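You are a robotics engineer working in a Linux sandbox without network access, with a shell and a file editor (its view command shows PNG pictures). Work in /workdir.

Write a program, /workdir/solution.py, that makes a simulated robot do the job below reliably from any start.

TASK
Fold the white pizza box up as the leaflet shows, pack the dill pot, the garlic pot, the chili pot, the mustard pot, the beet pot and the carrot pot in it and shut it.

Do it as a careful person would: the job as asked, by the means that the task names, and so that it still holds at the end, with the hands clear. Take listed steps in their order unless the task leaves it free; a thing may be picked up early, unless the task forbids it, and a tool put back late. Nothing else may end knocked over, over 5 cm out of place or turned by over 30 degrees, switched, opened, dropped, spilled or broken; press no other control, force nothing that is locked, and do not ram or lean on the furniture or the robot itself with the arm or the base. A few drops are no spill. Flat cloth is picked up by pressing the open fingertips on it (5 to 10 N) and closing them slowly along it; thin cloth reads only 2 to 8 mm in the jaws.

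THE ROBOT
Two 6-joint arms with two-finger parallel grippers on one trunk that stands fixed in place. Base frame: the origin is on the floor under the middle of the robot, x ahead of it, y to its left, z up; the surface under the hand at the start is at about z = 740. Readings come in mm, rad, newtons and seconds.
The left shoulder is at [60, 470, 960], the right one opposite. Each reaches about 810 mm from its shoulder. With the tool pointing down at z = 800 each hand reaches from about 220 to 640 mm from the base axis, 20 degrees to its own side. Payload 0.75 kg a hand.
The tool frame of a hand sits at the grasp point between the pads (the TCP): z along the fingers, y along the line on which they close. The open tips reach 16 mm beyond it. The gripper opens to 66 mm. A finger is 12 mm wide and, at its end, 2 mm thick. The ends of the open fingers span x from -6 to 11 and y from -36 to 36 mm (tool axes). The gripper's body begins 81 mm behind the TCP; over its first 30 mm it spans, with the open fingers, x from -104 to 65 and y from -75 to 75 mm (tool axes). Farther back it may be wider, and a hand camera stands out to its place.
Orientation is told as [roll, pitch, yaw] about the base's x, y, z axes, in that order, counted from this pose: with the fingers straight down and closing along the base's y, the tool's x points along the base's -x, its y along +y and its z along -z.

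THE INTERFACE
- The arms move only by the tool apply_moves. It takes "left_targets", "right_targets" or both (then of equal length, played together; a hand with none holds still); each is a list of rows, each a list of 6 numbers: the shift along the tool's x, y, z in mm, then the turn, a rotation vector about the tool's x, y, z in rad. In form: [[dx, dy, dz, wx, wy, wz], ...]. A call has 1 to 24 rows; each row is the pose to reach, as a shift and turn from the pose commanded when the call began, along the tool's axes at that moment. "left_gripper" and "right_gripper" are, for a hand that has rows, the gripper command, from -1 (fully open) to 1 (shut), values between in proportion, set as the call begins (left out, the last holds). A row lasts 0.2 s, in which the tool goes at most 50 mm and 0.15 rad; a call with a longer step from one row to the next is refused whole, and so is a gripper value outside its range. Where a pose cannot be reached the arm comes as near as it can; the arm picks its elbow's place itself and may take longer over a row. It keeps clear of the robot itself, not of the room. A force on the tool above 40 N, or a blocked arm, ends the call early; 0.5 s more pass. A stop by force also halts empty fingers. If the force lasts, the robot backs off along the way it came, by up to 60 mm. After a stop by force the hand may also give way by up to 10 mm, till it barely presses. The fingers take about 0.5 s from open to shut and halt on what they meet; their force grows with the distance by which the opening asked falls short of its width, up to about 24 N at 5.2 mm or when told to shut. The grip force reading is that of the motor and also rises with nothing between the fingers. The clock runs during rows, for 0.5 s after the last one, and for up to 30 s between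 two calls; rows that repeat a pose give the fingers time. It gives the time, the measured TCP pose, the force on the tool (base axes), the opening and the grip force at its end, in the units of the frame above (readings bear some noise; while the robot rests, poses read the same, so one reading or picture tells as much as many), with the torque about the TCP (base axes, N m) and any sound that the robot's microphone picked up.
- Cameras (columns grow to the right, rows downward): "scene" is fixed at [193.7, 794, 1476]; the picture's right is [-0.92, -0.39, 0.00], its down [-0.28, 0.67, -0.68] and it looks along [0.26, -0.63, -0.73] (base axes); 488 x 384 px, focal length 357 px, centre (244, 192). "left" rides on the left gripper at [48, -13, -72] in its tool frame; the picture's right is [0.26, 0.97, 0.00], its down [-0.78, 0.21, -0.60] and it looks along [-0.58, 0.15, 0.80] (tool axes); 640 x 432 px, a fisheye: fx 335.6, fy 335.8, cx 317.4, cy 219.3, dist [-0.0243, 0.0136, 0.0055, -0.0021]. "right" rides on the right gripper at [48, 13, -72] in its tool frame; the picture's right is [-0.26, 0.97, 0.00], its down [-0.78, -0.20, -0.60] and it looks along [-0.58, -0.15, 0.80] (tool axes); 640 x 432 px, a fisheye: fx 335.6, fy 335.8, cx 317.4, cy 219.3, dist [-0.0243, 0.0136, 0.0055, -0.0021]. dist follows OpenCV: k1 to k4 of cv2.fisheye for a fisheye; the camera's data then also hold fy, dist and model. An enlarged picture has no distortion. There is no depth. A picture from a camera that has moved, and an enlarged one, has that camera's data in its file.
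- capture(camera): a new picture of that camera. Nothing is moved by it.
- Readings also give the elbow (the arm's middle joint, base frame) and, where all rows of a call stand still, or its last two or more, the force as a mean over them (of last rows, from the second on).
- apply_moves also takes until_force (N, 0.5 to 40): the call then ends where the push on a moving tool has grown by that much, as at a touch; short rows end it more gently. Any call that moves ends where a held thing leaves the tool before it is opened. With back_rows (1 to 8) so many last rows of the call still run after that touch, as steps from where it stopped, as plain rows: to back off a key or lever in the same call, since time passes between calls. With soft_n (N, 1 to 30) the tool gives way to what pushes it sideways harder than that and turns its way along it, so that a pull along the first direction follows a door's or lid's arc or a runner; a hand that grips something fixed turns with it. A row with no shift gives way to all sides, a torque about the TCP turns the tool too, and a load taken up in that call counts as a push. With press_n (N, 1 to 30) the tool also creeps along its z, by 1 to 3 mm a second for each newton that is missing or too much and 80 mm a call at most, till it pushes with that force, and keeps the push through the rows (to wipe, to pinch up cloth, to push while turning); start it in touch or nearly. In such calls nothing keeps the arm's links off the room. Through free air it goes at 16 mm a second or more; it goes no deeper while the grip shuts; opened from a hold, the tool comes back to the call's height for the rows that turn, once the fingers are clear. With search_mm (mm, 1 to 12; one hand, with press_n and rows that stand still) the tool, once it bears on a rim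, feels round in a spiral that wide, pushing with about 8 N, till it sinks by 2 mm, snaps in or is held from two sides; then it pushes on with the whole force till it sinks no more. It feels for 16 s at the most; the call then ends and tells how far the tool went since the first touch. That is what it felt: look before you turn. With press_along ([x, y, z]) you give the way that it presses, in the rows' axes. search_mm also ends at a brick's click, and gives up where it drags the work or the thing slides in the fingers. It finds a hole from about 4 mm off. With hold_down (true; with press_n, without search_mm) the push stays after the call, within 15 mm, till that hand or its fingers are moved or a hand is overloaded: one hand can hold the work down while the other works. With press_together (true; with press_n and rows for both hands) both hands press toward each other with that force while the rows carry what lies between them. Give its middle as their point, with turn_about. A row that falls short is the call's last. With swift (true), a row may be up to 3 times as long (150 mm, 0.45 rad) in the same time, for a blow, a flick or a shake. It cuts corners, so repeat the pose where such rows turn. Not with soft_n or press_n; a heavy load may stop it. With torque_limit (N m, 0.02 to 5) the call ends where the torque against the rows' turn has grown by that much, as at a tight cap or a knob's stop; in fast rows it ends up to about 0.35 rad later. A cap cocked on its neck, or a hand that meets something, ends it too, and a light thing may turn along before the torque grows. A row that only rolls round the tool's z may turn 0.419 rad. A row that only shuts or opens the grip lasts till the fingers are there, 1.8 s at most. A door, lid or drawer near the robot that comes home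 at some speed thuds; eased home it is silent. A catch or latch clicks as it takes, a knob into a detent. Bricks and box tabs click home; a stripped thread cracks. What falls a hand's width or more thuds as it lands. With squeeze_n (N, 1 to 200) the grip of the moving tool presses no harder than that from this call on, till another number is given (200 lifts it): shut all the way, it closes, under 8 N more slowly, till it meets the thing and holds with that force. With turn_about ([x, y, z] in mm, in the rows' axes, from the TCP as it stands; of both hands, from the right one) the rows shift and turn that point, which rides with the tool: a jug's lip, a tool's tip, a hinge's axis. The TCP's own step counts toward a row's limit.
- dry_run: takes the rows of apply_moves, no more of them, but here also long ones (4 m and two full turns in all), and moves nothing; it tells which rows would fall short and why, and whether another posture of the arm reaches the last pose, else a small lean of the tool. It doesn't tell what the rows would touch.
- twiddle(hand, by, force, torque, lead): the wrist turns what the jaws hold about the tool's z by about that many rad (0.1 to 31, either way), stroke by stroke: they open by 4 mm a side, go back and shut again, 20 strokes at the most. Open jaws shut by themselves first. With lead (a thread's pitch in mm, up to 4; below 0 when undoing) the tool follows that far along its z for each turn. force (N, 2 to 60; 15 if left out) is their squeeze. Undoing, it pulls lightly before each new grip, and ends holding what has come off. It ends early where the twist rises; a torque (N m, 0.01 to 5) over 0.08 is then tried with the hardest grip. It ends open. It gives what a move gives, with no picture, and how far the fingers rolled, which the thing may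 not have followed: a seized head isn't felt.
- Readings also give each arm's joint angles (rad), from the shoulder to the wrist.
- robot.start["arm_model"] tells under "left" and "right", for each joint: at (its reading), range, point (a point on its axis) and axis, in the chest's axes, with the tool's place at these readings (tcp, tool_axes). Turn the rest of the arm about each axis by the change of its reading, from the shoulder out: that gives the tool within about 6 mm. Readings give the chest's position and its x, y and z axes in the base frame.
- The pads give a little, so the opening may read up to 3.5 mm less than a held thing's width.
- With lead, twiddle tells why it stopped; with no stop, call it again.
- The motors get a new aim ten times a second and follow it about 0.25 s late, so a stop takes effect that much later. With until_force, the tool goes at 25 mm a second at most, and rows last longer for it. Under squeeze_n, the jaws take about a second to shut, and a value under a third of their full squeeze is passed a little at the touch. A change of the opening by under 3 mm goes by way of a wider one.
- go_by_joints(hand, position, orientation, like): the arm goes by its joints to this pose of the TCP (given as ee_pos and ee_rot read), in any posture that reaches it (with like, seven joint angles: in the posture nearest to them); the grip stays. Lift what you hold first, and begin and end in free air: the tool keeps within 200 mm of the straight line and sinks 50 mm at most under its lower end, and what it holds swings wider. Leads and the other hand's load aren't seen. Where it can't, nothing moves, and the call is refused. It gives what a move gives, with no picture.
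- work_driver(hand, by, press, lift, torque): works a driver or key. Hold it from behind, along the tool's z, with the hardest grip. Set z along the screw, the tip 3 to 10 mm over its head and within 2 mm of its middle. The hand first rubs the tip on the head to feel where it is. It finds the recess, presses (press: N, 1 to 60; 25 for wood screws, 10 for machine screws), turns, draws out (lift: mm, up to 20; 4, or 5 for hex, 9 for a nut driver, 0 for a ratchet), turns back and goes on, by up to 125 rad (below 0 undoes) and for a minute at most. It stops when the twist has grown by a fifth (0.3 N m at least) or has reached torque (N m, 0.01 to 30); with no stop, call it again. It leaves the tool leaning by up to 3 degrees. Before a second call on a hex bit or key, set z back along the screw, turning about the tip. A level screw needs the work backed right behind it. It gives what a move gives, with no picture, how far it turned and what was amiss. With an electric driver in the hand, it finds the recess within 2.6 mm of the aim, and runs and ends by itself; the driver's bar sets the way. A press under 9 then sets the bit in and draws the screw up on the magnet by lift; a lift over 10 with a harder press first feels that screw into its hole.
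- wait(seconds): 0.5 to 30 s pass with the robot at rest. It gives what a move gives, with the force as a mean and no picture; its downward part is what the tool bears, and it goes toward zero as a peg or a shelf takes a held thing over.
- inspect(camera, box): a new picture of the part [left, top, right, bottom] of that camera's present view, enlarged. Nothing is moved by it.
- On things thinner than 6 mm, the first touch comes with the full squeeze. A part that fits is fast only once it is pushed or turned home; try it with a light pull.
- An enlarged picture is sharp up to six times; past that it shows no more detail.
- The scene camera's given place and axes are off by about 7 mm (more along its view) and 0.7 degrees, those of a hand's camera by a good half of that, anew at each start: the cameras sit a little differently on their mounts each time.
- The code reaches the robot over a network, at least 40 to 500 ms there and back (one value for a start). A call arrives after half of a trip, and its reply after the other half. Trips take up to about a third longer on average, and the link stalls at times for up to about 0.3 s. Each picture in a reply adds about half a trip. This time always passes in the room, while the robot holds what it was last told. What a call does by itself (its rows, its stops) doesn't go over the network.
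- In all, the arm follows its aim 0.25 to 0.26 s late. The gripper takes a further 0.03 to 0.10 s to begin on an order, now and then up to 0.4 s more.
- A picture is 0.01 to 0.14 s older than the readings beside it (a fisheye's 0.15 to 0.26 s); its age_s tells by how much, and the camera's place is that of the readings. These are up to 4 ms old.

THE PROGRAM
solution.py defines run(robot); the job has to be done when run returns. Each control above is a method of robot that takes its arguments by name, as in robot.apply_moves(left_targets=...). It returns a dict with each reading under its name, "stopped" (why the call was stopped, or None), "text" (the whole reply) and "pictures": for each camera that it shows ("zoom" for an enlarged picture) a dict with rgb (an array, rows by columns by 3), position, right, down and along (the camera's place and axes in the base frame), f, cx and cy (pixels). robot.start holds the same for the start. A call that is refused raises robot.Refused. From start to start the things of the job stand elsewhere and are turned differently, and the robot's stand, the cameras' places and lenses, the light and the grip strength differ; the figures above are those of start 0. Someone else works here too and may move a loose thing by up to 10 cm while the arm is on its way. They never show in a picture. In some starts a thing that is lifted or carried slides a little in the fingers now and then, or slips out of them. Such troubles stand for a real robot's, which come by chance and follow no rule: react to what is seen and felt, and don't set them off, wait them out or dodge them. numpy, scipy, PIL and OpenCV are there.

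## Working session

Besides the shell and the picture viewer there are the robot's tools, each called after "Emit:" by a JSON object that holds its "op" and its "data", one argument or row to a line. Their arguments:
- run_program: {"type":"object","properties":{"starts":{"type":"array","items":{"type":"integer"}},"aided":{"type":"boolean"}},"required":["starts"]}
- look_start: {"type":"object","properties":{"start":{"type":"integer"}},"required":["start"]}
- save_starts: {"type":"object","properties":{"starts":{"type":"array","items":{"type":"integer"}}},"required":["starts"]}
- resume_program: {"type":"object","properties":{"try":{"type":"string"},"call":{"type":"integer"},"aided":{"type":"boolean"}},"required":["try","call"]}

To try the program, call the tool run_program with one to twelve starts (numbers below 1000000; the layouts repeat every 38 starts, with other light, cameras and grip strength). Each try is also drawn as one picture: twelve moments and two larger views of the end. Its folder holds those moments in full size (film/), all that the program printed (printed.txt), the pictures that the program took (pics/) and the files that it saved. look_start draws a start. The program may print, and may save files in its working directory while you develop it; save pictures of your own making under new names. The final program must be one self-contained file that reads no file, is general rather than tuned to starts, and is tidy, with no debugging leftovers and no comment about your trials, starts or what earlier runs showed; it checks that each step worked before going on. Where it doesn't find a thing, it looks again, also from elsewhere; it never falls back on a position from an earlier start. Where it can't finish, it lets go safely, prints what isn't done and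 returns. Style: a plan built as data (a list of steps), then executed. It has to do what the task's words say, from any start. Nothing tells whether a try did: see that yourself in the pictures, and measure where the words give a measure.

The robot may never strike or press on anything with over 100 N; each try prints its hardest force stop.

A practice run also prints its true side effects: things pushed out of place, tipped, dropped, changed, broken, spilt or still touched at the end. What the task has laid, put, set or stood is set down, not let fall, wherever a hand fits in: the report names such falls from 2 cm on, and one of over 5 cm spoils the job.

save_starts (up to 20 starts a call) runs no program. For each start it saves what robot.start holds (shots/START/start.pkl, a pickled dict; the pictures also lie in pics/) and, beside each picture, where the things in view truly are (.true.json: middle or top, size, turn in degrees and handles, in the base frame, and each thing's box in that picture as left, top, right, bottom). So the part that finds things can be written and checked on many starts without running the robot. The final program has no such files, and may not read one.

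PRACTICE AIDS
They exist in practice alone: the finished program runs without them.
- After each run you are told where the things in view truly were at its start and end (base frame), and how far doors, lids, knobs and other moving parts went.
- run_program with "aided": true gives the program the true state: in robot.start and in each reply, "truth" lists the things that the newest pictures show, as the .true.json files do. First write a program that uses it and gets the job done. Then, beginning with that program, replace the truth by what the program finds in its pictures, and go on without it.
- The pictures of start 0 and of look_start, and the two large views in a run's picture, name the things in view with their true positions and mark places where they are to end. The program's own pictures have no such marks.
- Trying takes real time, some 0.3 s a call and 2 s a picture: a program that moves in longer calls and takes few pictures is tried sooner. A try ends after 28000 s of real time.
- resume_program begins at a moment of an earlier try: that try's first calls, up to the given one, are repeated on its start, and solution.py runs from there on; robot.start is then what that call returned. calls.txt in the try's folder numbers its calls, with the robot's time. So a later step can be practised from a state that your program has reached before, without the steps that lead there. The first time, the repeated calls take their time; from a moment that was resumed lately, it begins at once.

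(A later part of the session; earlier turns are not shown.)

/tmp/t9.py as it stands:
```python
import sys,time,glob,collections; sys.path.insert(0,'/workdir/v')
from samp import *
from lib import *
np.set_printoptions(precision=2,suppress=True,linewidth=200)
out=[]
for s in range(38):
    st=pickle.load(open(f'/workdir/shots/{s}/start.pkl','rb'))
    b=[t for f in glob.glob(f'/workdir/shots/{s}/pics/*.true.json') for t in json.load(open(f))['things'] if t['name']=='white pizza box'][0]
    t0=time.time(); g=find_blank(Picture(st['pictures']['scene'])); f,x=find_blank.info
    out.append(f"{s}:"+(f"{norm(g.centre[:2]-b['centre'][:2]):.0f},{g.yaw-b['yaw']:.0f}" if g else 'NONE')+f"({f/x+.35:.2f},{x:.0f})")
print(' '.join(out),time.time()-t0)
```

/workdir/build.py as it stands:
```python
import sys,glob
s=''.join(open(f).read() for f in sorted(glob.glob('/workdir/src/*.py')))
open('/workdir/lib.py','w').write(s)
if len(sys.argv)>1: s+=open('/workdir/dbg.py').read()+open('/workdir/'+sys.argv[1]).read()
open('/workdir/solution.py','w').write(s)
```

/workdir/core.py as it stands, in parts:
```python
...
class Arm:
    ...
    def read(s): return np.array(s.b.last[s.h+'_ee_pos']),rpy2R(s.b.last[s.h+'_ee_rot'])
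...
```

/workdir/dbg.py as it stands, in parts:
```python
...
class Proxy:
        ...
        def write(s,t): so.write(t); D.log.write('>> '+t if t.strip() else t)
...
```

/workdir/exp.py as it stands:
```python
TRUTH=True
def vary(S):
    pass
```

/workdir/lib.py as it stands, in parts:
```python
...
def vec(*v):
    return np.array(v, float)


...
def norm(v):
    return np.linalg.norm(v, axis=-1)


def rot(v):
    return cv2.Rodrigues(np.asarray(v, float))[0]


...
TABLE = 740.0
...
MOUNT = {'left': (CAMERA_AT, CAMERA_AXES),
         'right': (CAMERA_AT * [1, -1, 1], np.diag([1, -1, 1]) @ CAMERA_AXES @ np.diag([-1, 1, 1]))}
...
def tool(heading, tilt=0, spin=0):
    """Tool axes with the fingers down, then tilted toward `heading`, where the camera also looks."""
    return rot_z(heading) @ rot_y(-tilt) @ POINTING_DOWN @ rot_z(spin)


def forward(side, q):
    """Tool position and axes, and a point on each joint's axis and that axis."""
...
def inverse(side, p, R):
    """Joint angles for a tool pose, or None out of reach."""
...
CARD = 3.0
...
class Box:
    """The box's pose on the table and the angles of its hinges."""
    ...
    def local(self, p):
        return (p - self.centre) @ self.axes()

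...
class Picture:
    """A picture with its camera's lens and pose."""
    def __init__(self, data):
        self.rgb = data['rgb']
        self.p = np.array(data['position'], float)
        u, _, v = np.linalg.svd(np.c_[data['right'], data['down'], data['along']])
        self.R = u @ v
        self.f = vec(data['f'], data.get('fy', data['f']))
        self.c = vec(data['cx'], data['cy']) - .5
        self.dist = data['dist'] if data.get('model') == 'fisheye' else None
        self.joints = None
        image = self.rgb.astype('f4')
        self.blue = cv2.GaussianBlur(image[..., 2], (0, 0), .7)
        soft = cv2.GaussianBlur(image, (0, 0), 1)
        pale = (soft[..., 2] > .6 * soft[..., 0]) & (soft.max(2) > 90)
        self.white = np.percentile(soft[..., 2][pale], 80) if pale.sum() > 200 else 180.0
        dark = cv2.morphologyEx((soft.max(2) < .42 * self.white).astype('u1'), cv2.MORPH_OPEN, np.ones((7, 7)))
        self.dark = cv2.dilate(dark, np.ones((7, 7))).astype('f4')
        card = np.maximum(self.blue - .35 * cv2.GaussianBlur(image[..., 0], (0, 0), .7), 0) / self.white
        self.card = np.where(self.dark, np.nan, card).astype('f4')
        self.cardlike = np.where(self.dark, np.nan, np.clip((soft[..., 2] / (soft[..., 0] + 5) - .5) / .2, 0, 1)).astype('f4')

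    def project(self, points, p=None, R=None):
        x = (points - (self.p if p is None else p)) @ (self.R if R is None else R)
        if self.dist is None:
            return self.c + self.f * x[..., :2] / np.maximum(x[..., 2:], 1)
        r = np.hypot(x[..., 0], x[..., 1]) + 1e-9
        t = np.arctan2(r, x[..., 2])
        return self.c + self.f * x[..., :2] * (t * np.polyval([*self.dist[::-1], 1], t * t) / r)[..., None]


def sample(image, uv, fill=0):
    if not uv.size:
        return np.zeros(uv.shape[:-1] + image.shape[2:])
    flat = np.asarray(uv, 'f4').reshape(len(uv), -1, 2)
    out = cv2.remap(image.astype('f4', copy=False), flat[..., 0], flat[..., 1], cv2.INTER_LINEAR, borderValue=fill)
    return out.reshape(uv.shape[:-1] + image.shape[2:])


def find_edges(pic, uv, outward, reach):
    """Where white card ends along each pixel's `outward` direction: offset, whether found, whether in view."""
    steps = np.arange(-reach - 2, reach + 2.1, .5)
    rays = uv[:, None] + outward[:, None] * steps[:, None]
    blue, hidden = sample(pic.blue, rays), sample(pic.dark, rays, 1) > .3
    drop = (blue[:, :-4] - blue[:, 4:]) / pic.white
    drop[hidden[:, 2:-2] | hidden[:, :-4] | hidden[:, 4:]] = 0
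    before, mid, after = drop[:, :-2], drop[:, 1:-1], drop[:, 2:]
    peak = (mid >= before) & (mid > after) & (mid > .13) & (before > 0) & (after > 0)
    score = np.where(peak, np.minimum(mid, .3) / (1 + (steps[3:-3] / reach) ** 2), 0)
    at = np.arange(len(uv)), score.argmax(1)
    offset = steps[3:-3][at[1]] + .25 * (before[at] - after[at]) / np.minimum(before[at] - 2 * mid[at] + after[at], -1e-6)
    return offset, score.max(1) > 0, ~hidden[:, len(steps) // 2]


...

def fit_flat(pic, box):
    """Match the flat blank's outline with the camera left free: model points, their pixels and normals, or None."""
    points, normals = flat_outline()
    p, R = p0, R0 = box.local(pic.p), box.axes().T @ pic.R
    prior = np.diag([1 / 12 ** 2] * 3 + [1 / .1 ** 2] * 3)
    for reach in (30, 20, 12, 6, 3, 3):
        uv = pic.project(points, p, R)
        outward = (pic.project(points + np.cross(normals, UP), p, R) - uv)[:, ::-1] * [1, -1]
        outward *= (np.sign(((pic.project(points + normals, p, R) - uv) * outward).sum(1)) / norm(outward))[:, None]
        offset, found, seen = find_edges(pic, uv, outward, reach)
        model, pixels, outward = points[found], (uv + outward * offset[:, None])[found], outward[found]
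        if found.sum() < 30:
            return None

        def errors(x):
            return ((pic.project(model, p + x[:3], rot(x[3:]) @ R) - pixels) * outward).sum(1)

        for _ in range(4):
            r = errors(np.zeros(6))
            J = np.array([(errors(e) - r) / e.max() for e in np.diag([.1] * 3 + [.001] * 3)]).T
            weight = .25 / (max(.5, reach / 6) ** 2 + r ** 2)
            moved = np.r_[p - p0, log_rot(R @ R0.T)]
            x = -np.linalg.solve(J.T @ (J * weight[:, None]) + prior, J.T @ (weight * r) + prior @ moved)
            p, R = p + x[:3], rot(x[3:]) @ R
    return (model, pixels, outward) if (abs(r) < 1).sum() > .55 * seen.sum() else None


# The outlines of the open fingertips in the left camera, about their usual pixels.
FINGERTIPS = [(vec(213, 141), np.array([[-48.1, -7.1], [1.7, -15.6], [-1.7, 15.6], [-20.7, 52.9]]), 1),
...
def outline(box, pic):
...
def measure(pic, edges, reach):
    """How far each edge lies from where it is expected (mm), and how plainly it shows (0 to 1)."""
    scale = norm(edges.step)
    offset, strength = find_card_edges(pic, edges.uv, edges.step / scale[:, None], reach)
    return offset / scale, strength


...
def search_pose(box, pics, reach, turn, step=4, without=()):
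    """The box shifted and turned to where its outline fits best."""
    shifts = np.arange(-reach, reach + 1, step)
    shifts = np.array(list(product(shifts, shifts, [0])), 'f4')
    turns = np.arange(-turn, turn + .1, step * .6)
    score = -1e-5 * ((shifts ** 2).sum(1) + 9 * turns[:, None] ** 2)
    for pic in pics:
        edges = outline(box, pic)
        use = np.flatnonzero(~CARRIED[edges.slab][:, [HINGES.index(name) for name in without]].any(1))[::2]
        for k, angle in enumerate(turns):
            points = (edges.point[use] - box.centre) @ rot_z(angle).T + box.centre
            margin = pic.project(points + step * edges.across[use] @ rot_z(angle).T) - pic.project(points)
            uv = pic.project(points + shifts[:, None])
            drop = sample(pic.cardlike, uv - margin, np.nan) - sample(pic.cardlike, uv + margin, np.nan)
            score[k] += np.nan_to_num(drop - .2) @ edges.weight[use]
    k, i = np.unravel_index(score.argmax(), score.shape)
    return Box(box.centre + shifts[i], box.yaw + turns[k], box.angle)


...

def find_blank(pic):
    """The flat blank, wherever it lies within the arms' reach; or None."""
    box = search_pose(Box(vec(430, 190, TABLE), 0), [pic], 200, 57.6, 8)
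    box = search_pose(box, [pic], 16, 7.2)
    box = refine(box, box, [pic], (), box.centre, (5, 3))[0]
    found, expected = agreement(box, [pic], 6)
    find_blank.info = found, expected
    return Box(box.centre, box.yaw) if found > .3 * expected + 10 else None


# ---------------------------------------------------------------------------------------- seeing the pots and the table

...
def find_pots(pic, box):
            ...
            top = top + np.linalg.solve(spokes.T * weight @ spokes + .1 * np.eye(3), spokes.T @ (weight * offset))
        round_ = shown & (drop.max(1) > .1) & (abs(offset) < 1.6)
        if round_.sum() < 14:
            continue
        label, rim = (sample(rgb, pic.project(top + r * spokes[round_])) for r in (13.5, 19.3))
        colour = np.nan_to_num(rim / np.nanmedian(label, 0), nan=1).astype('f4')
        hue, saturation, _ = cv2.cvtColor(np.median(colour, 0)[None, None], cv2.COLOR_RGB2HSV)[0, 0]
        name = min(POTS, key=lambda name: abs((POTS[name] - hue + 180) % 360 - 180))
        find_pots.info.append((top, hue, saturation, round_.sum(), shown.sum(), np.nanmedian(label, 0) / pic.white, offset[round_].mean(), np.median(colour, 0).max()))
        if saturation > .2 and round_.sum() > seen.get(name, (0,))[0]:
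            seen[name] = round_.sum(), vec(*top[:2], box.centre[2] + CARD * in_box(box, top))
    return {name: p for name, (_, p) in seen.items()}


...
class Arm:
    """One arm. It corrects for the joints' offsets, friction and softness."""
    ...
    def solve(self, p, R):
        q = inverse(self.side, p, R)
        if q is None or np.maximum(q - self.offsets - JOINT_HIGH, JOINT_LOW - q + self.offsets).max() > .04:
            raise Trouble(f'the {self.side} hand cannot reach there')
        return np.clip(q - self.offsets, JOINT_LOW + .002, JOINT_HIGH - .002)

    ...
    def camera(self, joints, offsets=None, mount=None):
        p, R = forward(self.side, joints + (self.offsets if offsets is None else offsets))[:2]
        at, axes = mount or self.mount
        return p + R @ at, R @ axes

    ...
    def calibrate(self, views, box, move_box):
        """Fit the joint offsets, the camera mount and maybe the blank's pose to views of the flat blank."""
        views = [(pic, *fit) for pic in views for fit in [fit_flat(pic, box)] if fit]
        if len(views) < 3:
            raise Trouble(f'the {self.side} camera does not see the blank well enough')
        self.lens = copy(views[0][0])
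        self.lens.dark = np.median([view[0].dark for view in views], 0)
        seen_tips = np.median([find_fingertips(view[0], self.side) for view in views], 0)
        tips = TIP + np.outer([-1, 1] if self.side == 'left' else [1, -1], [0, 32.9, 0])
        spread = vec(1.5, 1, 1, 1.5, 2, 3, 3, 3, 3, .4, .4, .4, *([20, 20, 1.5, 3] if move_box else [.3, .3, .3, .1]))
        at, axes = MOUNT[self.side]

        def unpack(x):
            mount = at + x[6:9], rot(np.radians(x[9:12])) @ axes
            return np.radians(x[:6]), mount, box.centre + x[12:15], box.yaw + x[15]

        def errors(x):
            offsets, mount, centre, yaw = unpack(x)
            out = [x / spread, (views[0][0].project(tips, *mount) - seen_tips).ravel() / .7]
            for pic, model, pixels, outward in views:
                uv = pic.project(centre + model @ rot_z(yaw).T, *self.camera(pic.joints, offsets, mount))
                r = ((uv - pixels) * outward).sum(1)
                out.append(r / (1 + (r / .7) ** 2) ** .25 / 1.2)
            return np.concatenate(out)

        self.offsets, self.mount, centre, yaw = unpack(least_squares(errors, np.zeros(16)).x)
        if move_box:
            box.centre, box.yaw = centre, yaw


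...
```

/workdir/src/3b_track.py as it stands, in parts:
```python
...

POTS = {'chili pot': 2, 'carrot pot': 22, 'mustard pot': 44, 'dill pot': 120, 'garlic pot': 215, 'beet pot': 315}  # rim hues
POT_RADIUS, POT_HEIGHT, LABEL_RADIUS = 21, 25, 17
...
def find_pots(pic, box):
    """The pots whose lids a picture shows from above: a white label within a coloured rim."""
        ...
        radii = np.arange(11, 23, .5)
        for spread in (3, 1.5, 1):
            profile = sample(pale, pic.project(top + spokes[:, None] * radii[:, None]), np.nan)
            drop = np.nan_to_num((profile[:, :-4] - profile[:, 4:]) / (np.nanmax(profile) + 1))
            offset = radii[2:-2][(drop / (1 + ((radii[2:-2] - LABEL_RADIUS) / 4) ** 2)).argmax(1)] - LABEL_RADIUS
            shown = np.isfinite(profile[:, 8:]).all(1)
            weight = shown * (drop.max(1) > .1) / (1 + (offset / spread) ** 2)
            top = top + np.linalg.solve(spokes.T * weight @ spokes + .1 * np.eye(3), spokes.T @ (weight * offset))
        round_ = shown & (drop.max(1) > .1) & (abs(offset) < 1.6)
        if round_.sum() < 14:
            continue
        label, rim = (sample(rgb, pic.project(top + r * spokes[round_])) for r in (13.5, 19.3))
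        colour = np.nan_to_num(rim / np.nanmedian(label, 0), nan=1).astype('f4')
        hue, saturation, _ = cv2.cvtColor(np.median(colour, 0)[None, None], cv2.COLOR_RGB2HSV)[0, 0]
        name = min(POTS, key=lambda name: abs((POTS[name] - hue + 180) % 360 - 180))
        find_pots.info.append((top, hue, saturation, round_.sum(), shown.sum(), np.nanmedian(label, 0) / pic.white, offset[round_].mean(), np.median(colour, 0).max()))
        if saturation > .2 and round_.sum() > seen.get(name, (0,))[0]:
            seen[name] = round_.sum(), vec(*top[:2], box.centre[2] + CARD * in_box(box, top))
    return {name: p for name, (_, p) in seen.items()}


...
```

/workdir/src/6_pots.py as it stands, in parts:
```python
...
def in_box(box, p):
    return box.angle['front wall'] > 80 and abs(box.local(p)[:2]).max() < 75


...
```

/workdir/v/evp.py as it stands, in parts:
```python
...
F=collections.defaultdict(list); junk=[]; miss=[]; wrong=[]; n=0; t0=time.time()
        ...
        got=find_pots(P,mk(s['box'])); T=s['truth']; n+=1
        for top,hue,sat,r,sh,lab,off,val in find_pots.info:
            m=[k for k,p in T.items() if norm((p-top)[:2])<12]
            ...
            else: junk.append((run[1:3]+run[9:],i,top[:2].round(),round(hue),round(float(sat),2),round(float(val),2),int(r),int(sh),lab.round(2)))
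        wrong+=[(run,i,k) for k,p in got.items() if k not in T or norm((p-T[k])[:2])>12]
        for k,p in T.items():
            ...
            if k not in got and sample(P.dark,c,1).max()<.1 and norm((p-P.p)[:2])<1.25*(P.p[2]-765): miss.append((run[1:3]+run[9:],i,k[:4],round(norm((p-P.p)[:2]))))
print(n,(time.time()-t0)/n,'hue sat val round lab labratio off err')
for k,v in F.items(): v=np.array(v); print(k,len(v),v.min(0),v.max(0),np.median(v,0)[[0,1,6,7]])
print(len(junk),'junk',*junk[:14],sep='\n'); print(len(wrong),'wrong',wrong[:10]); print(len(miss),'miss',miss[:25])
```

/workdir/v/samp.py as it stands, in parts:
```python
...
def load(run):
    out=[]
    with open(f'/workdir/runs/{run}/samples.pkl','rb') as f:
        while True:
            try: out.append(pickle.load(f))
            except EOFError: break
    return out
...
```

View /tmp/a.png

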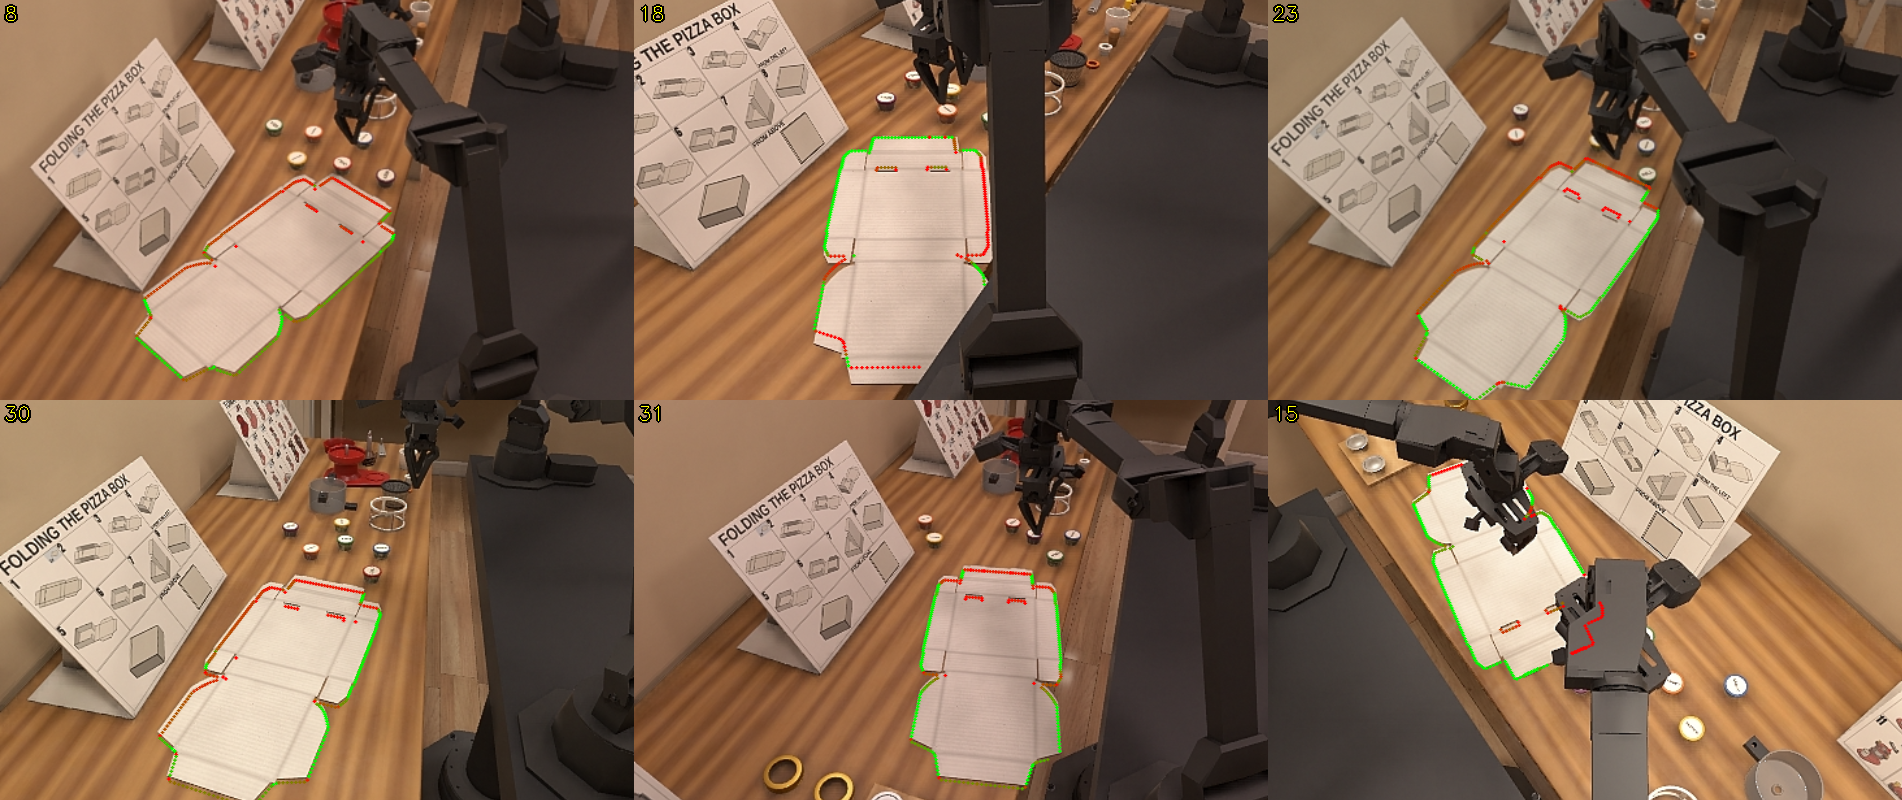

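```bash
cd /workdir; cp lib.py /tmp/oldlib.py; python - <<'E'
def sub(a,b,f):
    s=open(f).read(); assert s.count(a)==1,(f,a,s.count(a)); open(f,'w').write(s.replace(a,b))
f='/workdir/src/3_see.py'
s=open(f).read()
i,j=s.index('def find_edges'),s.index('# The outlines of the open fingertips')
s=s[:i]+s[j:]
i,j=s.index("        self.joints = None\n"),s.index('    def project')
s=s[:i]+'''        self.joints = None
        soft = cv2.GaussianBlur(self.rgb.astype('f4'), (0, 0), .7)
        red, blue, bright = soft[..., 0], soft[..., 2], soft.max(2)
        pale = (blue > .6 * red) & (bright > 90)
        white = np.percentile(blue[pale], 80) if pale.sum() > 200 else 180.0
        dark = cv2.morphologyEx((bright < .42 * white).astype('u1'), cv2.MORPH_OPEN, np.ones((7, 7)))
        self.dark = cv2.dilate(dark, np.ones((7, 7))).astype('f4')  # where the robot hides the scene
        hidden = np.where(self.dark, np.nan, 0).astype('f4')
        self.card = hidden + np.maximum(blue - .35 * red, 0) / white  # high on white card, low on wood and cut edges
        self.neutral = hidden + np.clip((blue / (red + 5) - .5) / .2, 0, 1)

'''+s[j:]
open(f,'w').write(s)
f='/workdir/src/3b_track.py'
s=open(f).read().replace('pic.cardlike','pic.neutral')
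i,j=s.index('def find_blank'),s.index('# ---------------------------------------------------------------------------------------- seeing the pots')
s=s[:i]+'''def fit_flat(pic, box):
    """Match the flat blank with the camera's pose left free: points of the blank, their pixels and normals; or None."""
    box, pic = search_pose(box, [pic], 60, 10.8, 6), copy(pic)
    for reach in (16, 12, 8, 5, 3, 3):
        edges = outline(box, pic)
        offset, strength = measure(pic, edges, reach)
        scale = norm(edges.step)
        J, change = np.c_[edges.across, np.cross(edges.point - box.centre, edges.across)] * scale[:, None], np.zeros(6)
        for _ in range(4):
            miss = offset * scale - J @ change
            weighted = J.T * strength / (max(.5, reach / 5) ** 2 + miss ** 2)
            change = np.linalg.solve(weighted @ J + np.diag([.001] * 3 + [400] * 3), weighted @ (offset * scale))
        back = rot(-change[3:])
        pic.p, pic.R = box.centre + back @ (pic.p - box.centre - change[:3]), back @ pic.R
    found = strength > .5
    fit_flat.info = (found & (abs(miss) < 1)).sum(), len(found)
    if (found & (abs(miss) < 1)).sum() < .55 * len(found) + 10:
        return None
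    return box.local(edges.point[found]), (edges.uv + edges.step * offset[:, None])[found], (edges.step / scale[:, None])[found]


def find_blank(pic):
    """The flat blank, wherever it lies within the arms' reach; or None."""
    box = search_pose(Box(vec(430, 190, TABLE), 0), [pic], 200, 60, 10)
    return search_pose(box, [pic], 18, 7.2, 6) if fit_flat(pic, box) else None


'''+s[j:]
s=s.replace("np.nanmedian(label, 0) / pic.white","np.nanmedian(label, 0) / 200")
open(f,'w').write(s)
sub("[20, 20, 1.5, 3] if move_box","[60, 60, 1.5, 8] if move_box",'/workdir/src/4_arms.py')
E
python build.py exp.py; sed -i 's/f,x=find_blank.info/f,x=fit_flat.info/; s/f\/x+.35/f\/x/' /tmp/t9.py
cat > /tmp/t11.py <<'E'
import sys,time,glob,collections; sys.path.insert(0,'/workdir/v'); sys.path.insert(0,'/tmp')
from samp import *
import lib,oldlib
np.set_printoptions(precision=1,suppress=True,linewidth=200)
for run in sorted(os.path.basename(r) for r in glob.glob('/workdir/runs/055_*')):
    s=load(run)[0]; fs=sorted(f for f in os.listdir(f'/workdir/runs/{run}/pics') if f.endswith('png') and not f.startswith('000'))
    res=[]
    for L in (oldlib,lib):
        box=L.Box(s['truth'][0].copy(),s['truth'][1]); out=[]
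        if L is lib:
            st=pickle.load(open(f"/workdir/shots/{run.split('start')[1]}/start.pkl",'rb')); box=L.find_blank(L.Picture(st['pictures']['scene']))
        for side,files in (('left',[f for f in fs if 'left' in f][1:6]),('right',[f for f in fs if 'right' in f][:5])):
            arm=L.Arm.__new__(L.Arm); arm.side=side; arm.offsets=np.zeros(6); arm.mount=L.MOUNT[side]; V=[]
            for f in files:
                f=f'/workdir/runs/{run}/pics/'+f[:-4]; d=json.load(open(f+'.json')); d['rgb']=np.array(Image.open(f+'.png').convert('RGB')); P=L.Picture(d)
                at,axes=L.MOUNT[side]; R=P.R@axes.T; P.joints=L.inverse(side,P.p-R@at,R); P.p,P.R=arm.camera(P.joints); V.append(P)
            n=sum(L.fit_flat(P,box) is not None for P in V); arm.calibrate(V,box,side=='left')
            tips=[]
            for q in ([L.inverse('left',np.array([420,200,760.]),L.tool(h)) for h in (-90,60)] if side=='left' else [L.inverse('right',np.array([350,120,800.]),L.tool(80,62,60))]):
                p,R=L.forward(side,q+arm.offsets)[:2]; tips.append(box.local(p+R@L.TIP))
            out.append((n,np.array(tips)))
        res.append((out,box.centre-s['truth'][0]))
    (a,ca),(b,cb)=res
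    print(run[9:],[x[0] for x in a+b],'left',(b[0][1]-a[0][1]).ravel(),'right',(b[1][1]-a[1][1]).ravel(),ca,cb)
E
(OMP_NUM_THREADS=1 python /tmp/t9.py &  OMP_NUM_THREADS=1 python /tmp/t11.py; wait)
```

```text
0:16,-1(0.91,275) 1:23,-1(0.82,242) 2:21,0(0.96,247) 3:10,-1(0.84,231) 4:18,-0(0.89,254) 5:19,-1(0.88,266) 6:6,0(0.89,240) 7:0,1(0.87,219) 8:22,2(0.93,261) 9:20,0(0.89,266) 10:10,2(0.88,180) 11:6,-1(0.84,243) 12:9,-1(0.89,271) 13:7,-2(0.94,261) 14:18,-2(0.83,232) 15:12,3(0.70,226) 16:30,2(0.96,250) 17:22,1(0.94,257) 18:52,0(0.85,199) 19:11,1(0.89,247) 20:20,2(0.94,248) 21:13,-1(0.93,245) 22:19,1(0.96,246) 23:13,-1(0.91,274) 24:9,-1(0.92,275) 25:22,0(0.72,240) 26:8,-2(0.91,247) 27:10,-2(0.89,261) 28:11,0(0.91,243) 29:23,1(0.77,227) 30:6,-2(0.94,268) 31:11,-1(0.90,270) 32:3,-1(0.92,241) 33:3,2(0.75,212) 34:8,1(0.87,205) 35:7,-0(0.72,250) 36:33,1(0.72,239) 37:13,1(0.95,261) 0.47236180305480957
13 [5, 5, 5, 5] left [ 0.1 -0.2  0.2  0.1 -0.2  0.2] right [-0.  -0.6 -0.2] [ 3.5  1.9 -1.7] [ 3.1  3.7 -1.4]
17 [5, 5, 5, 5] left [-0.1 -0.2  0.1 -0.1 -0.2  0.1] right [-0.6 -0.4 -0.6] [ 4.8  2.4 -2.5] [ 5.5  4.7 -2.2]
2 [5, 5, 5, 5] left [ 0.2 -0.3 -0.1  0.2 -0.3 -0.1] right [ 0.5 -0.1  0.2] [ 1.7 -1.6  3. ] [ 0.8 -2.4  2.9]
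20 [5, 5, 5, 5] left [ 0.1 -0.1  0.   0.1 -0.1  0. ] right [0.1 0.5 0.2] [ 4.4 -2.   0. ] [ 4.3 -2.5  0.5]
22 [5, 5, 5, 5] left [ 0.4 -0.1 -0.2  0.4 -0.1 -0.2] right [-0.7  0.2  0.1] [ 2.9 -1.   1.6] [3.9 0.1 1.6]
28 [5, 5, 5, 4] left [-0.  -0.3 -0.  -0.  -0.3 -0. ] right [0.2 0.2 0.2] [ 0.9 -2.5  0.7] [ 0.8 -2.9  0.7]
3 [5, 5, 5, 5] left [ 0.1 -0.1 -0.   0.1 -0.1 -0. ] right [-0.9 -0.7 -0.8] [ 6.3  5.5 -2.2] [ 7.7  7.7 -1.9]
30 [5, 5, 5, 5] left [-0.1  0.1 -0.1 -0.1  0.1 -0.1] right [-0.6  0.3  0.3] [ 6.2  4.6 -0.6] [ 7.1  6.6 -0.4]
31 [5, 5, 5, 5] left [ 0.2 -0.1 -0.4  0.2 -0.1 -0.4] right [1.1 0.5 1.3] [-7.  -3.7  2.6] [-9.8 -6.8  1.9]
36 [5, 5, 4, 5] left [ 0.1 -0.   0.3  0.1 -0.   0.3] right [ 0.2  0.2 -0. ] [-4.8 -1.3 -1. ] [-5.1 -1.4 -1. ]
5 [5, 5, 5, 5] left [ 0.2 -0.4  0.1  0.2 -0.4  0.1] right [0.9 0.1 0.1] [-2.2 -2.8  0.6] [-3.1 -4.6  0.6]
8 [5, 5, 5, 5] left [-0.2 -0.1  0.2 -0.2 -0.1  0.2] right [ 0.2 -0.4 -0. ] [-1.4  0.8 -2.1] [-2.2  1.9 -1.7]
```

```bash
cd /workdir; python - <<'E'
f='/workdir/src/3b_track.py'
s=open(f).read()
i,j=s.index("        round_ = shown &"),s.index("    return {name: p for name, (_, p) in seen.items()}")
s=s[:i]+'''        on_rim = shown & (drop.max(1) > .1) & (abs(offset) < 1.6)
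        if on_rim.sum() < max(14, .85 * shown.sum()):
            continue
        label, rim = (np.nanmedian(sample(rgb, pic.project(top + r * spokes[on_rim])), 0) for r in (13.5, 19.2))
        red, green, blue = np.log((rim + 1) / (label + 1))
        colour = vec(red - green, green - blue, red)
        miss, name = min((norm(colour - usual), name) for name, usual in POTS.items())
        find_pots.info.append((top, colour, miss, on_rim.sum()))
        if miss < .4 and miss - on_rim.sum() / 50 < seen.get(name, (1,))[0]:
            seen[name] = miss - on_rim.sum() / 50, vec(*top[:2], box.centre[2] + CARD * in_box(box, top))
'''+s[j:]
s=s.replace("POTS = {'chili pot': 2, 'carrot pot': 22, 'mustard pot': 44, 'dill pot': 120, 'garlic pot': 215, 'beet pot': 315}  # rim hues","""# The colour of each pot's rim against its label, as logarithms: red over green, green over blue, and red.
POTS = {'dill pot': (-.3, .35, -.9), 'garlic pot': (-.15, -.35, -.95), 'chili pot': (.9, .03, -.25),
        'mustard pot': (.2, .8, -.1), 'beet pot': (.5, -.3, -.6), 'carrot pot': (.55, .5, -.08)}""")
open(f,'w').write(s)
f='/workdir/v/evp.py'
s=open(f).read()
i,j=s.index("        for top,hue"),s.index("        wrong+=")
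s=s[:i]+'''        for top,c,ms,r in find_pots.info:
            m=[k for k,p in T.items() if norm((p-top)[:2])<14]
            if m: F[m[0]].append((*c,norm(c-POTS[m[0]]),min(norm(c-v) for k,v in POTS.items() if k!=m[0])-norm(c-POTS[m[0]]),norm((T[m[0]]-top)[:2])))
            else: junk.append((run[1:3]+run[9:],i,top[:2].round(),c,round(ms,2),int(r)))
'''+s[j:]
s=s.replace("np.median(v,0)[[0,1,6,7]]","np.median(v,0)").replace("'hue sat val round lab labratio off err'","'c miss margin err'").replace("norm((p-T[k])[:2])>12","norm((p-T[k])[:2])>14")
open(f,'w').write(s)
E
python build.py exp.py; OMP_NUM_THREADS=1 python v/evp.py '05[235]_*' 2>&1 | tail -40
```

```text
404 0.11534777844306265 c miss margin err
dill pot 564 [-0.51  0.24 -1.19  0.02  0.29  0.12] [-0.02  0.6  -0.55  0.4   0.71  8.4 ] [-0.26  0.34 -0.91  0.16  0.55  2.07]
chili pot 742 [ 0.62 -0.04 -0.41  0.01  0.07  0.17] [ 1.27  0.25 -0.09  0.43  0.6   9.51] [ 0.87  0.03 -0.28  0.11  0.47  1.96]
carrot pot 894 [ 0.4   0.34 -0.19  0.01 -0.05  0.04] [ 0.68  1.05 -0.    0.56  0.46  8.64] [ 0.54  0.5  -0.11  0.09  0.37  3.15]
garlic pot 372 [-0.33 -0.47 -1.19  0.01 -0.04  0.32] [ 0.07 -0.09 -0.53  0.52  0.72 11.11] [-0.17 -0.36 -0.94  0.12  0.59  1.91]
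beet pot 587 [ 0.31 -0.52 -0.82  0.02  0.11  0.1 ] [ 0.73  0.   -0.3   0.44  0.62  8.38] [ 0.49 -0.32 -0.68  0.16  0.5   1.86]
mustard pot 844 [ 0.07  0.52 -0.18  0.01  0.07  0.09] [0.3  1.21 0.   0.41 0.46 9.19] [ 0.2   0.78 -0.09  0.12  0.39  1.98]
1
junk
('5221', 11, array([ 347., -426.]), array([ 0.26,  0.34, -0.46]), np.float64(0.51), 19)
1 wrong [('053_start30', 4, 'mustard pot')]
11 miss [('5221', 2, 'garl', 210), ('5221', 3, 'garl', 200), ('5221', 8, 'chil', 28), ('5221', 8, 'carr', 43), ('5221', 12, 'beet', 360), ('5233', 5, 'carr', 83), ('5330', 85, 'garl', 32), ('552', 94, 'carr', 167), ('5531', 4, 'chil', 194), ('5531', 97, 'carr', 139), ('558', 88, 'carr', 172)]
```

```bash
cd /workdir; ls; wc -l src/*.py dbg.py mock.py exp.py build.py; cat src/1_base.py src/2_box.py
```

```text
__pycache__
build.py
calfit.pkl
core.py
dbg.py
e1.py
e2.py
e3.py
e4.py
e5.py
e6.py
e7.py
exp.py
fold.py
geo.py
kin.py
lay.py
lib.py
lib0.py
mock.py
mont.py
ops.py
pics
rect.py
runs
shots
solution.py
src
start0
summ.py
t.py
tab.py
top.py
v
vis.py
   160 src/1_base.py
   127 src/2_box.py
    73 src/3_see.py
   263 src/3b_track.py
   308 src/4_arms.py
   667 src/5_fold.py
   200 src/6_pots.py
   121 src/7_plan.py
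   106 dbg.py
    66 mock.py
     3 exp.py
     5 build.py
  2099 total
"""Fold a pizza box from its flat blank, pack the six pots in it and shut the lid.

Lengths are in mm. Angles are in degrees, except for joints and rotation vectors. The box frame lies in the middle of
the base, with X toward the right side wall, Y toward the lid and Z up from the table.
"""
from collections import namedtuple
from contextlib import suppress
from copy import copy
from itertools import product

import cv2
import numpy as np
from scipy import ndimage
from scipy.optimize import least_squares
from scipy.spatial.transform import Rotation


class Trouble(Exception):
    """Something did not go as planned; the step is tried again."""


# ---------------------------------------------------------------------------------------------------------- geometry

def vec(*v):
    return np.array(v, float)


def sin(deg):
    return np.sin(np.radians(deg))


def cos(deg):
    return np.cos(np.radians(deg))


def norm(v):
    return np.linalg.norm(v, axis=-1)


def rot(v):
    return cv2.Rodrigues(np.asarray(v, float))[0]


def log_rot(R):
    return Rotation.from_matrix(R).as_rotvec()


def rot_x(deg):
    return rot([np.radians(deg), 0, 0])


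def rot_y(deg):
    return rot([0, np.radians(deg), 0])


def rot_z(deg):
    return rot([0, 0, np.radians(deg)])


def level(deg):
    """Unit vector in the x-y plane."""
    return vec(cos(deg), sin(deg), 0)


def rising(deg):
    """Unit vector in the x-z plane."""
    return vec(cos(deg), 0, sin(deg))


def bearing(v):
    return np.degrees(np.arctan2(v[1], v[0]))


UP = vec(0, 0, 1)
TABLE = 740.0

# --------------------------------------------------------------------------------------------------------- the robot

SHOULDER = {'left': vec(60, 470, 960), 'right': vec(60, -470, 960)}
UPPER_ARM, FOREARM, HAND, ELBOW_OFFSET = 305.94, 300.0, 199.7, 0.1974
JOINT_LOW = vec(-3.05, -1.815, 0.035, -3.05, -1.83, -3.05)
JOINT_HIGH = vec(3.05, 1.2217, 3.106, 3.05, 2.199, 3.05)
STIFFNESS = vec(65, 250, 200, 90, 120, 10)  # N m / rad
POINTING_DOWN = np.diag([-1.0, 1, -1])
TIP = vec(4.3, 0, 16.3)  # between the fingertips, in the tool frame
CAMERA_AT = vec(48.4, -12.9, -72.2)
CAMERA_AXES = np.array([[.2565, .9665, 0], [-.7758, .2059, -.5965], [-.5765, .153, .8026]]).T
MOUNT = {'left': (CAMERA_AT, CAMERA_AXES),
         'right': (CAMERA_AT * [1, -1, 1], np.diag([1, -1, 1]) @ CAMERA_AXES @ np.diag([-1, 1, 1]))}
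HULL = np.array([(x, s * y, z) for s in (1, -1) for x, y, z in
                 ((-130, 30, -120), (65, 25, -72), (20, 75, -81), (-20, 75, -81), (0, 35, -200))], float)
FINGER_BALLS = np.array([(4, 2, 9, 8), (5, 7, -16, 12), (5, 12, -48, 20)], float)
HAND_BALLS = np.array([(0, 52, -96, 26), (0, -52, -96, 26), (0, 0, -100, 35), (52, 0, -78, 24), (-60, 0, -108, 34),
                       (-105, 0, -118, 32), (0, 0, -150, 42), (0, 0, -200, 45)], float)


def tool(heading, tilt=0, spin=0):
    """Tool axes with the fingers down, then tilted toward `heading`, where the camera also looks."""
    return rot_z(heading) @ rot_y(-tilt) @ POINTING_DOWN @ rot_z(spin)


def forward(side, q):
    """Tool position and axes, and a point on each joint's axis and that axis."""
    s = -1 if side == 'left' else 1
    a = rot([0, 0, s * q[0]])
    b = a @ rot([0, q[1], 0])
    c = b @ rot([0, q[2], 0])
    d = c @ rot([0, 0, s * q[3]])
    e = d @ rot([0, q[4], 0])
    f = e @ rot([0, 0, s * q[5]])
    shoulder = SHOULDER[side]
    elbow = shoulder + b @ rising(90 - np.degrees(ELBOW_OFFSET)) * UPPER_ARM
    wrist = elbow + c[:, 2] * FOREARM
    return (wrist + f[:, 2] * HAND, f, [shoulder, shoulder, elbow, wrist, wrist, wrist],
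            [s * a[:, 2], a[:, 1], b[:, 1], s * c[:, 2], d[:, 1], s * e[:, 2]])


def inverse(side, p, R):
    """Joint angles for a tool pose, or None out of reach."""
    s = -1 if side == 'left' else 1
    w = p - R[:, 2] * HAND - SHOULDER[side]
    d = norm(w)
    if not 60 < d < UPPER_ARM + FOREARM - 1:
        return None
    turn, lean = np.arctan2(w[1], w[0]), np.arctan2(np.hypot(w[0], w[1]), w[2])
    upper = lean - np.arccos((UPPER_ARM ** 2 + d * d - FOREARM ** 2) / (2 * UPPER_ARM * d)) - ELBOW_OFFSET
    fore = lean + np.arccos((FOREARM ** 2 + d * d - UPPER_ARM ** 2) / (2 * FOREARM * d))
    m = (rot([0, 0, turn]) @ rot([0, fore, 0])).T @ R
    return vec(s * turn, upper, fore - upper, s * np.arctan2(m[1, 2], m[0, 2]), np.arccos(np.clip(m[2, 2], -1, 1)),
               s * np.arctan2(m[2, 1], -m[2, 0]))


def room(side, p, R):
    """How freely an arm takes a pose: 1 or more is free, below 0 is impossible."""
    reach = (UPPER_ARM + FOREARM - 4 - norm(p - R[:, 2] * HAND - SHOULDER[side])) / 30
    q = inverse(side, p, R) if reach > 0 else None
    if q is None:
        return min(reach, 0) - .1
    hull = p + HULL @ R.T
    trunk = np.maximum(hull[:, 0] - 180, hull[:, 2] - 900).min()
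    return min(reach, trunk / 15, min((q - JOINT_LOW).min(), (JOINT_HIGH - q).min(), q[4] - .15) / .15)


def strain(side, q, push, across=0):
    """How far the joints have to be aimed beyond their place for a fingertip to exert a force."""
    p, R, points, axes = forward(side, q)
    return (np.cross(p + R @ (TIP + [0, across, 0]) - np.array(points), push) * axes).sum(1) / 1000 / STIFFNESS


def balls(side, p, R, width=0):
    """The fingers, hand and forearm as spheres (x, y, z, radius)."""
    elbow, wrist = forward(side, inverse(side, p, R))[2][2:4]
    finger = FINGER_BALLS + [0, width / 2, 0, 0]
    hand = np.r_[finger, finger * [1, -1, 1, 1], HAND_BALLS]
    return np.r_[np.c_[p + hand[:, :3] @ R.T, hand[:, 3]], np.c_[np.linspace(wrist, elbow, 6), np.full(6, 42)]]


def gap(a, b):
    return (norm(a[:, None, :3] - b[None, :, :3]) - a[:, None, 3] - b[None, :, 3]).min()


# ----------------------------------------------------------------------------------------------------------- the box

# A panel hangs on its parent by a hinge through `hinge`; `facing` points across it. All is given for the flat blank.
Panel = namedtuple('Panel', 'parent hinge facing corners')
CARD = 3.0


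def both_halves(*corners):
    return list(corners) + [(-x, y) for x, y in corners[::-1]]


def blank_panels():
    panels = {
        'base': Panel(None, (0, 0), 0, both_halves((86.5, -91.7), (86.5, 91.6))),
        'front wall': Panel('base', (0, -91.7), -90, both_halves((87.7, -139.6), (87.7, -91.7))),
        'wall top': Panel('front wall', (0, -139.6), -90, both_halves((85.5, -146.4), (85.5, -139.6))),
        'inner wall': Panel('wall top', (0, -146.4), -90, both_halves((80.7, -191.5), (83.6, -146.4))),
        'back wall': Panel('base', (0, 91.6), 90, both_halves((86, 91.6), (86, 140.1))),
        'lid': Panel('back wall', (0, 140.1), 90, both_halves((82.3, 140.1), (82.3, 310.4))),
        'lid flap': Panel('lid', (0, 310.4), 90, both_halves((78.2, 310.4), (65.5, 353.3)))}
    for side, m in (('left', -1), ('right', 1)):
        for name, parent, hinge, facing, corners in (
                ('side', 'base', (86.5, 0), 90 - 90 * m, ((86.5, -88.2), (134.35, -88.2), (134.35, 88.2), (86.5, 88.2))),
                ('front ear', f'{side} side', (110, -88.2), -90,
                 ((89, -147.3), (122.5, -147.3), (132.45, -127), (132.45, -88.2), (89, -88.2))),
                ('back ear', f'{side} side', (110, 88.2), 90,
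                 ((89, 88.2), (132.45, 88.2), (132.45, 124), (122.5, 144.4), (89, 144.4))),
                ('lid wing', 'lid', (82.3, 240), 90 - 90 * m,
                 ((82.3, 146.3), (90, 148), (98, 153.2), (106, 162), (114, 174.3), (121.8, 190), (121.8, 291.3),
                  (82.3, 306.5)))):
            panels[f'{side} {name}'] = Panel(parent, (m * hinge[0], hinge[1]), facing, [(m * x, y) for x, y in corners[::m]])
    return panels


PANELS = blank_panels()
HINGES = tuple(PANELS)[1:]
SIDES = {'left side': -1, 'right side': 1}
FRONT = ('front wall', 'wall top', 'inner wall')
COVER = ('back wall', 'lid', 'lid flap', 'left lid wing', 'right lid wing')


def inside(corners, xy):
    """How far points lie within a convex polygon whose corners run anticlockwise."""
    corners = np.array(corners)
    along = np.roll(corners, -1, 0) - corners
    inward = along[:, ::-1] * [-1, 1] / norm(along)[:, None]
    return (xy @ inward.T - (corners * inward).sum(1)).min(-1)


def spread_over(corners, step, margin=0):
    """Points spread over a panel of the flat blank."""
    low, high = np.min(corners, 0) + margin, np.max(corners, 0) - margin
    xy = np.array(list(product(*(np.linspace(a, b, int(abs(b - a) / step) + 2) for a, b in zip(low, high)))))
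    xy = xy[inside(corners, xy) > margin - .1]
    return np.c_[xy, np.full(len(xy), CARD / 2)]


CLOUD = {name: spread_over(panel.corners, 17) for name, panel in PANELS.items()}


class Box:
    """The box's pose on the table and the angles of its hinges."""

    def __init__(self, centre, yaw, angle=()):
        self.centre, self.yaw = centre, yaw
        self.angle = dict.fromkeys(HINGES, 0.0) | dict(angle)

    def bent(self, names, angles):
        """The same box with other angles at some hinges."""
        return Box(self.centre, self.yaw, self.angle | dict(zip(names, angles)))

    def axes(self):
        return rot_z(self.yaw)

    def at(self, x, y, z=0):
        return self.centre + self.axes() @ vec(x, y, z)

    def local(self, p):
        return (p - self.centre) @ self.axes()

    def total(self, *names):
        return sum(self.angle[name] for name in names)

    def frames(self):
        """For each panel, the turn and shift that take it from the flat blank to its place."""
        frames = {'base': (self.axes(), self.centre)}
        for name in HINGES:
            parent, hinge, facing, _ = PANELS[name]
            R, p = frames[parent]
            turn, hinge = rot(level(facing - 90) * np.radians(self.angle[name])), vec(*hinge, CARD / 2)
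            frames[name] = R @ turn, p + R @ (hinge - turn @ hinge)
        return frames

    def balls(self, names=HINGES):
        """Panels as small spheres (x, y, z, radius)."""
        frames = self.frames()
        points = np.concatenate([CLOUD[name] @ frames[name][0].T + frames[name][1] for name in names])
        return np.c_[points, np.full(len(points), 3)]


def blank_slabs():
    """The panels, tabs and slots as convex slabs: their panels, their bounding planes and points along their rims."""
    slabs = [(name, panel.corners, True) for name, panel in PANELS.items()]
    for (name, x0, x1, y0, y1), m in product((('inner wall', 32, 63.5, -194.5, -190), ('base', 29.3, 65.8, -86.4, -82)),
                                             (1, -1)):
        slabs.append((name, [(m * x, y) for x, y in ((x0, y0), (x1, y0), (x1, y1), (x0, y1))[::m]], name != 'base'))
    planes, rims = [], []
    for k, (name, corners, white) in enumerate(slabs):
        joined = [panel.corners for other, panel in PANELS.items() if name == panel.parent or other == PANELS[name].parent]
        own = [(*UP, CARD + .1 * (not white), white), (*-UP, 0, white)]
        corners = np.c_[corners, np.zeros(len(corners))]
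        for a, b in zip(corners, np.roll(corners, -1, 0)):
            outward, n = np.cross(b - a, UP) / norm(b - a), int(norm(b - a) / 7) + 1
            own.append((*outward, outward @ a, any(inside(other, ((a + b) / 2 + outward)[:2]) > 0 for other in joined)))
            rims += [(k, *(a + (b - a) * (i + .5) / n + z * UP), *outward) for i in range(n) for z in (0, CARD)]
        planes.append((own + own)[:10])
    return [slab[0] for slab in slabs], np.array(planes), np.array(rims)


def hangs_on(name, hinge):
    return name == hinge or name != 'base' and hangs_on(PANELS[name].parent, hinge)


# A plane is (normal, offset, whether white); a rim point is (slab, point, outward direction).
SLABS, PLANES, RIMS = blank_slabs()
CARRIED = np.array([[hangs_on(name, hinge) for hinge in HINGES] for name in SLABS])
```

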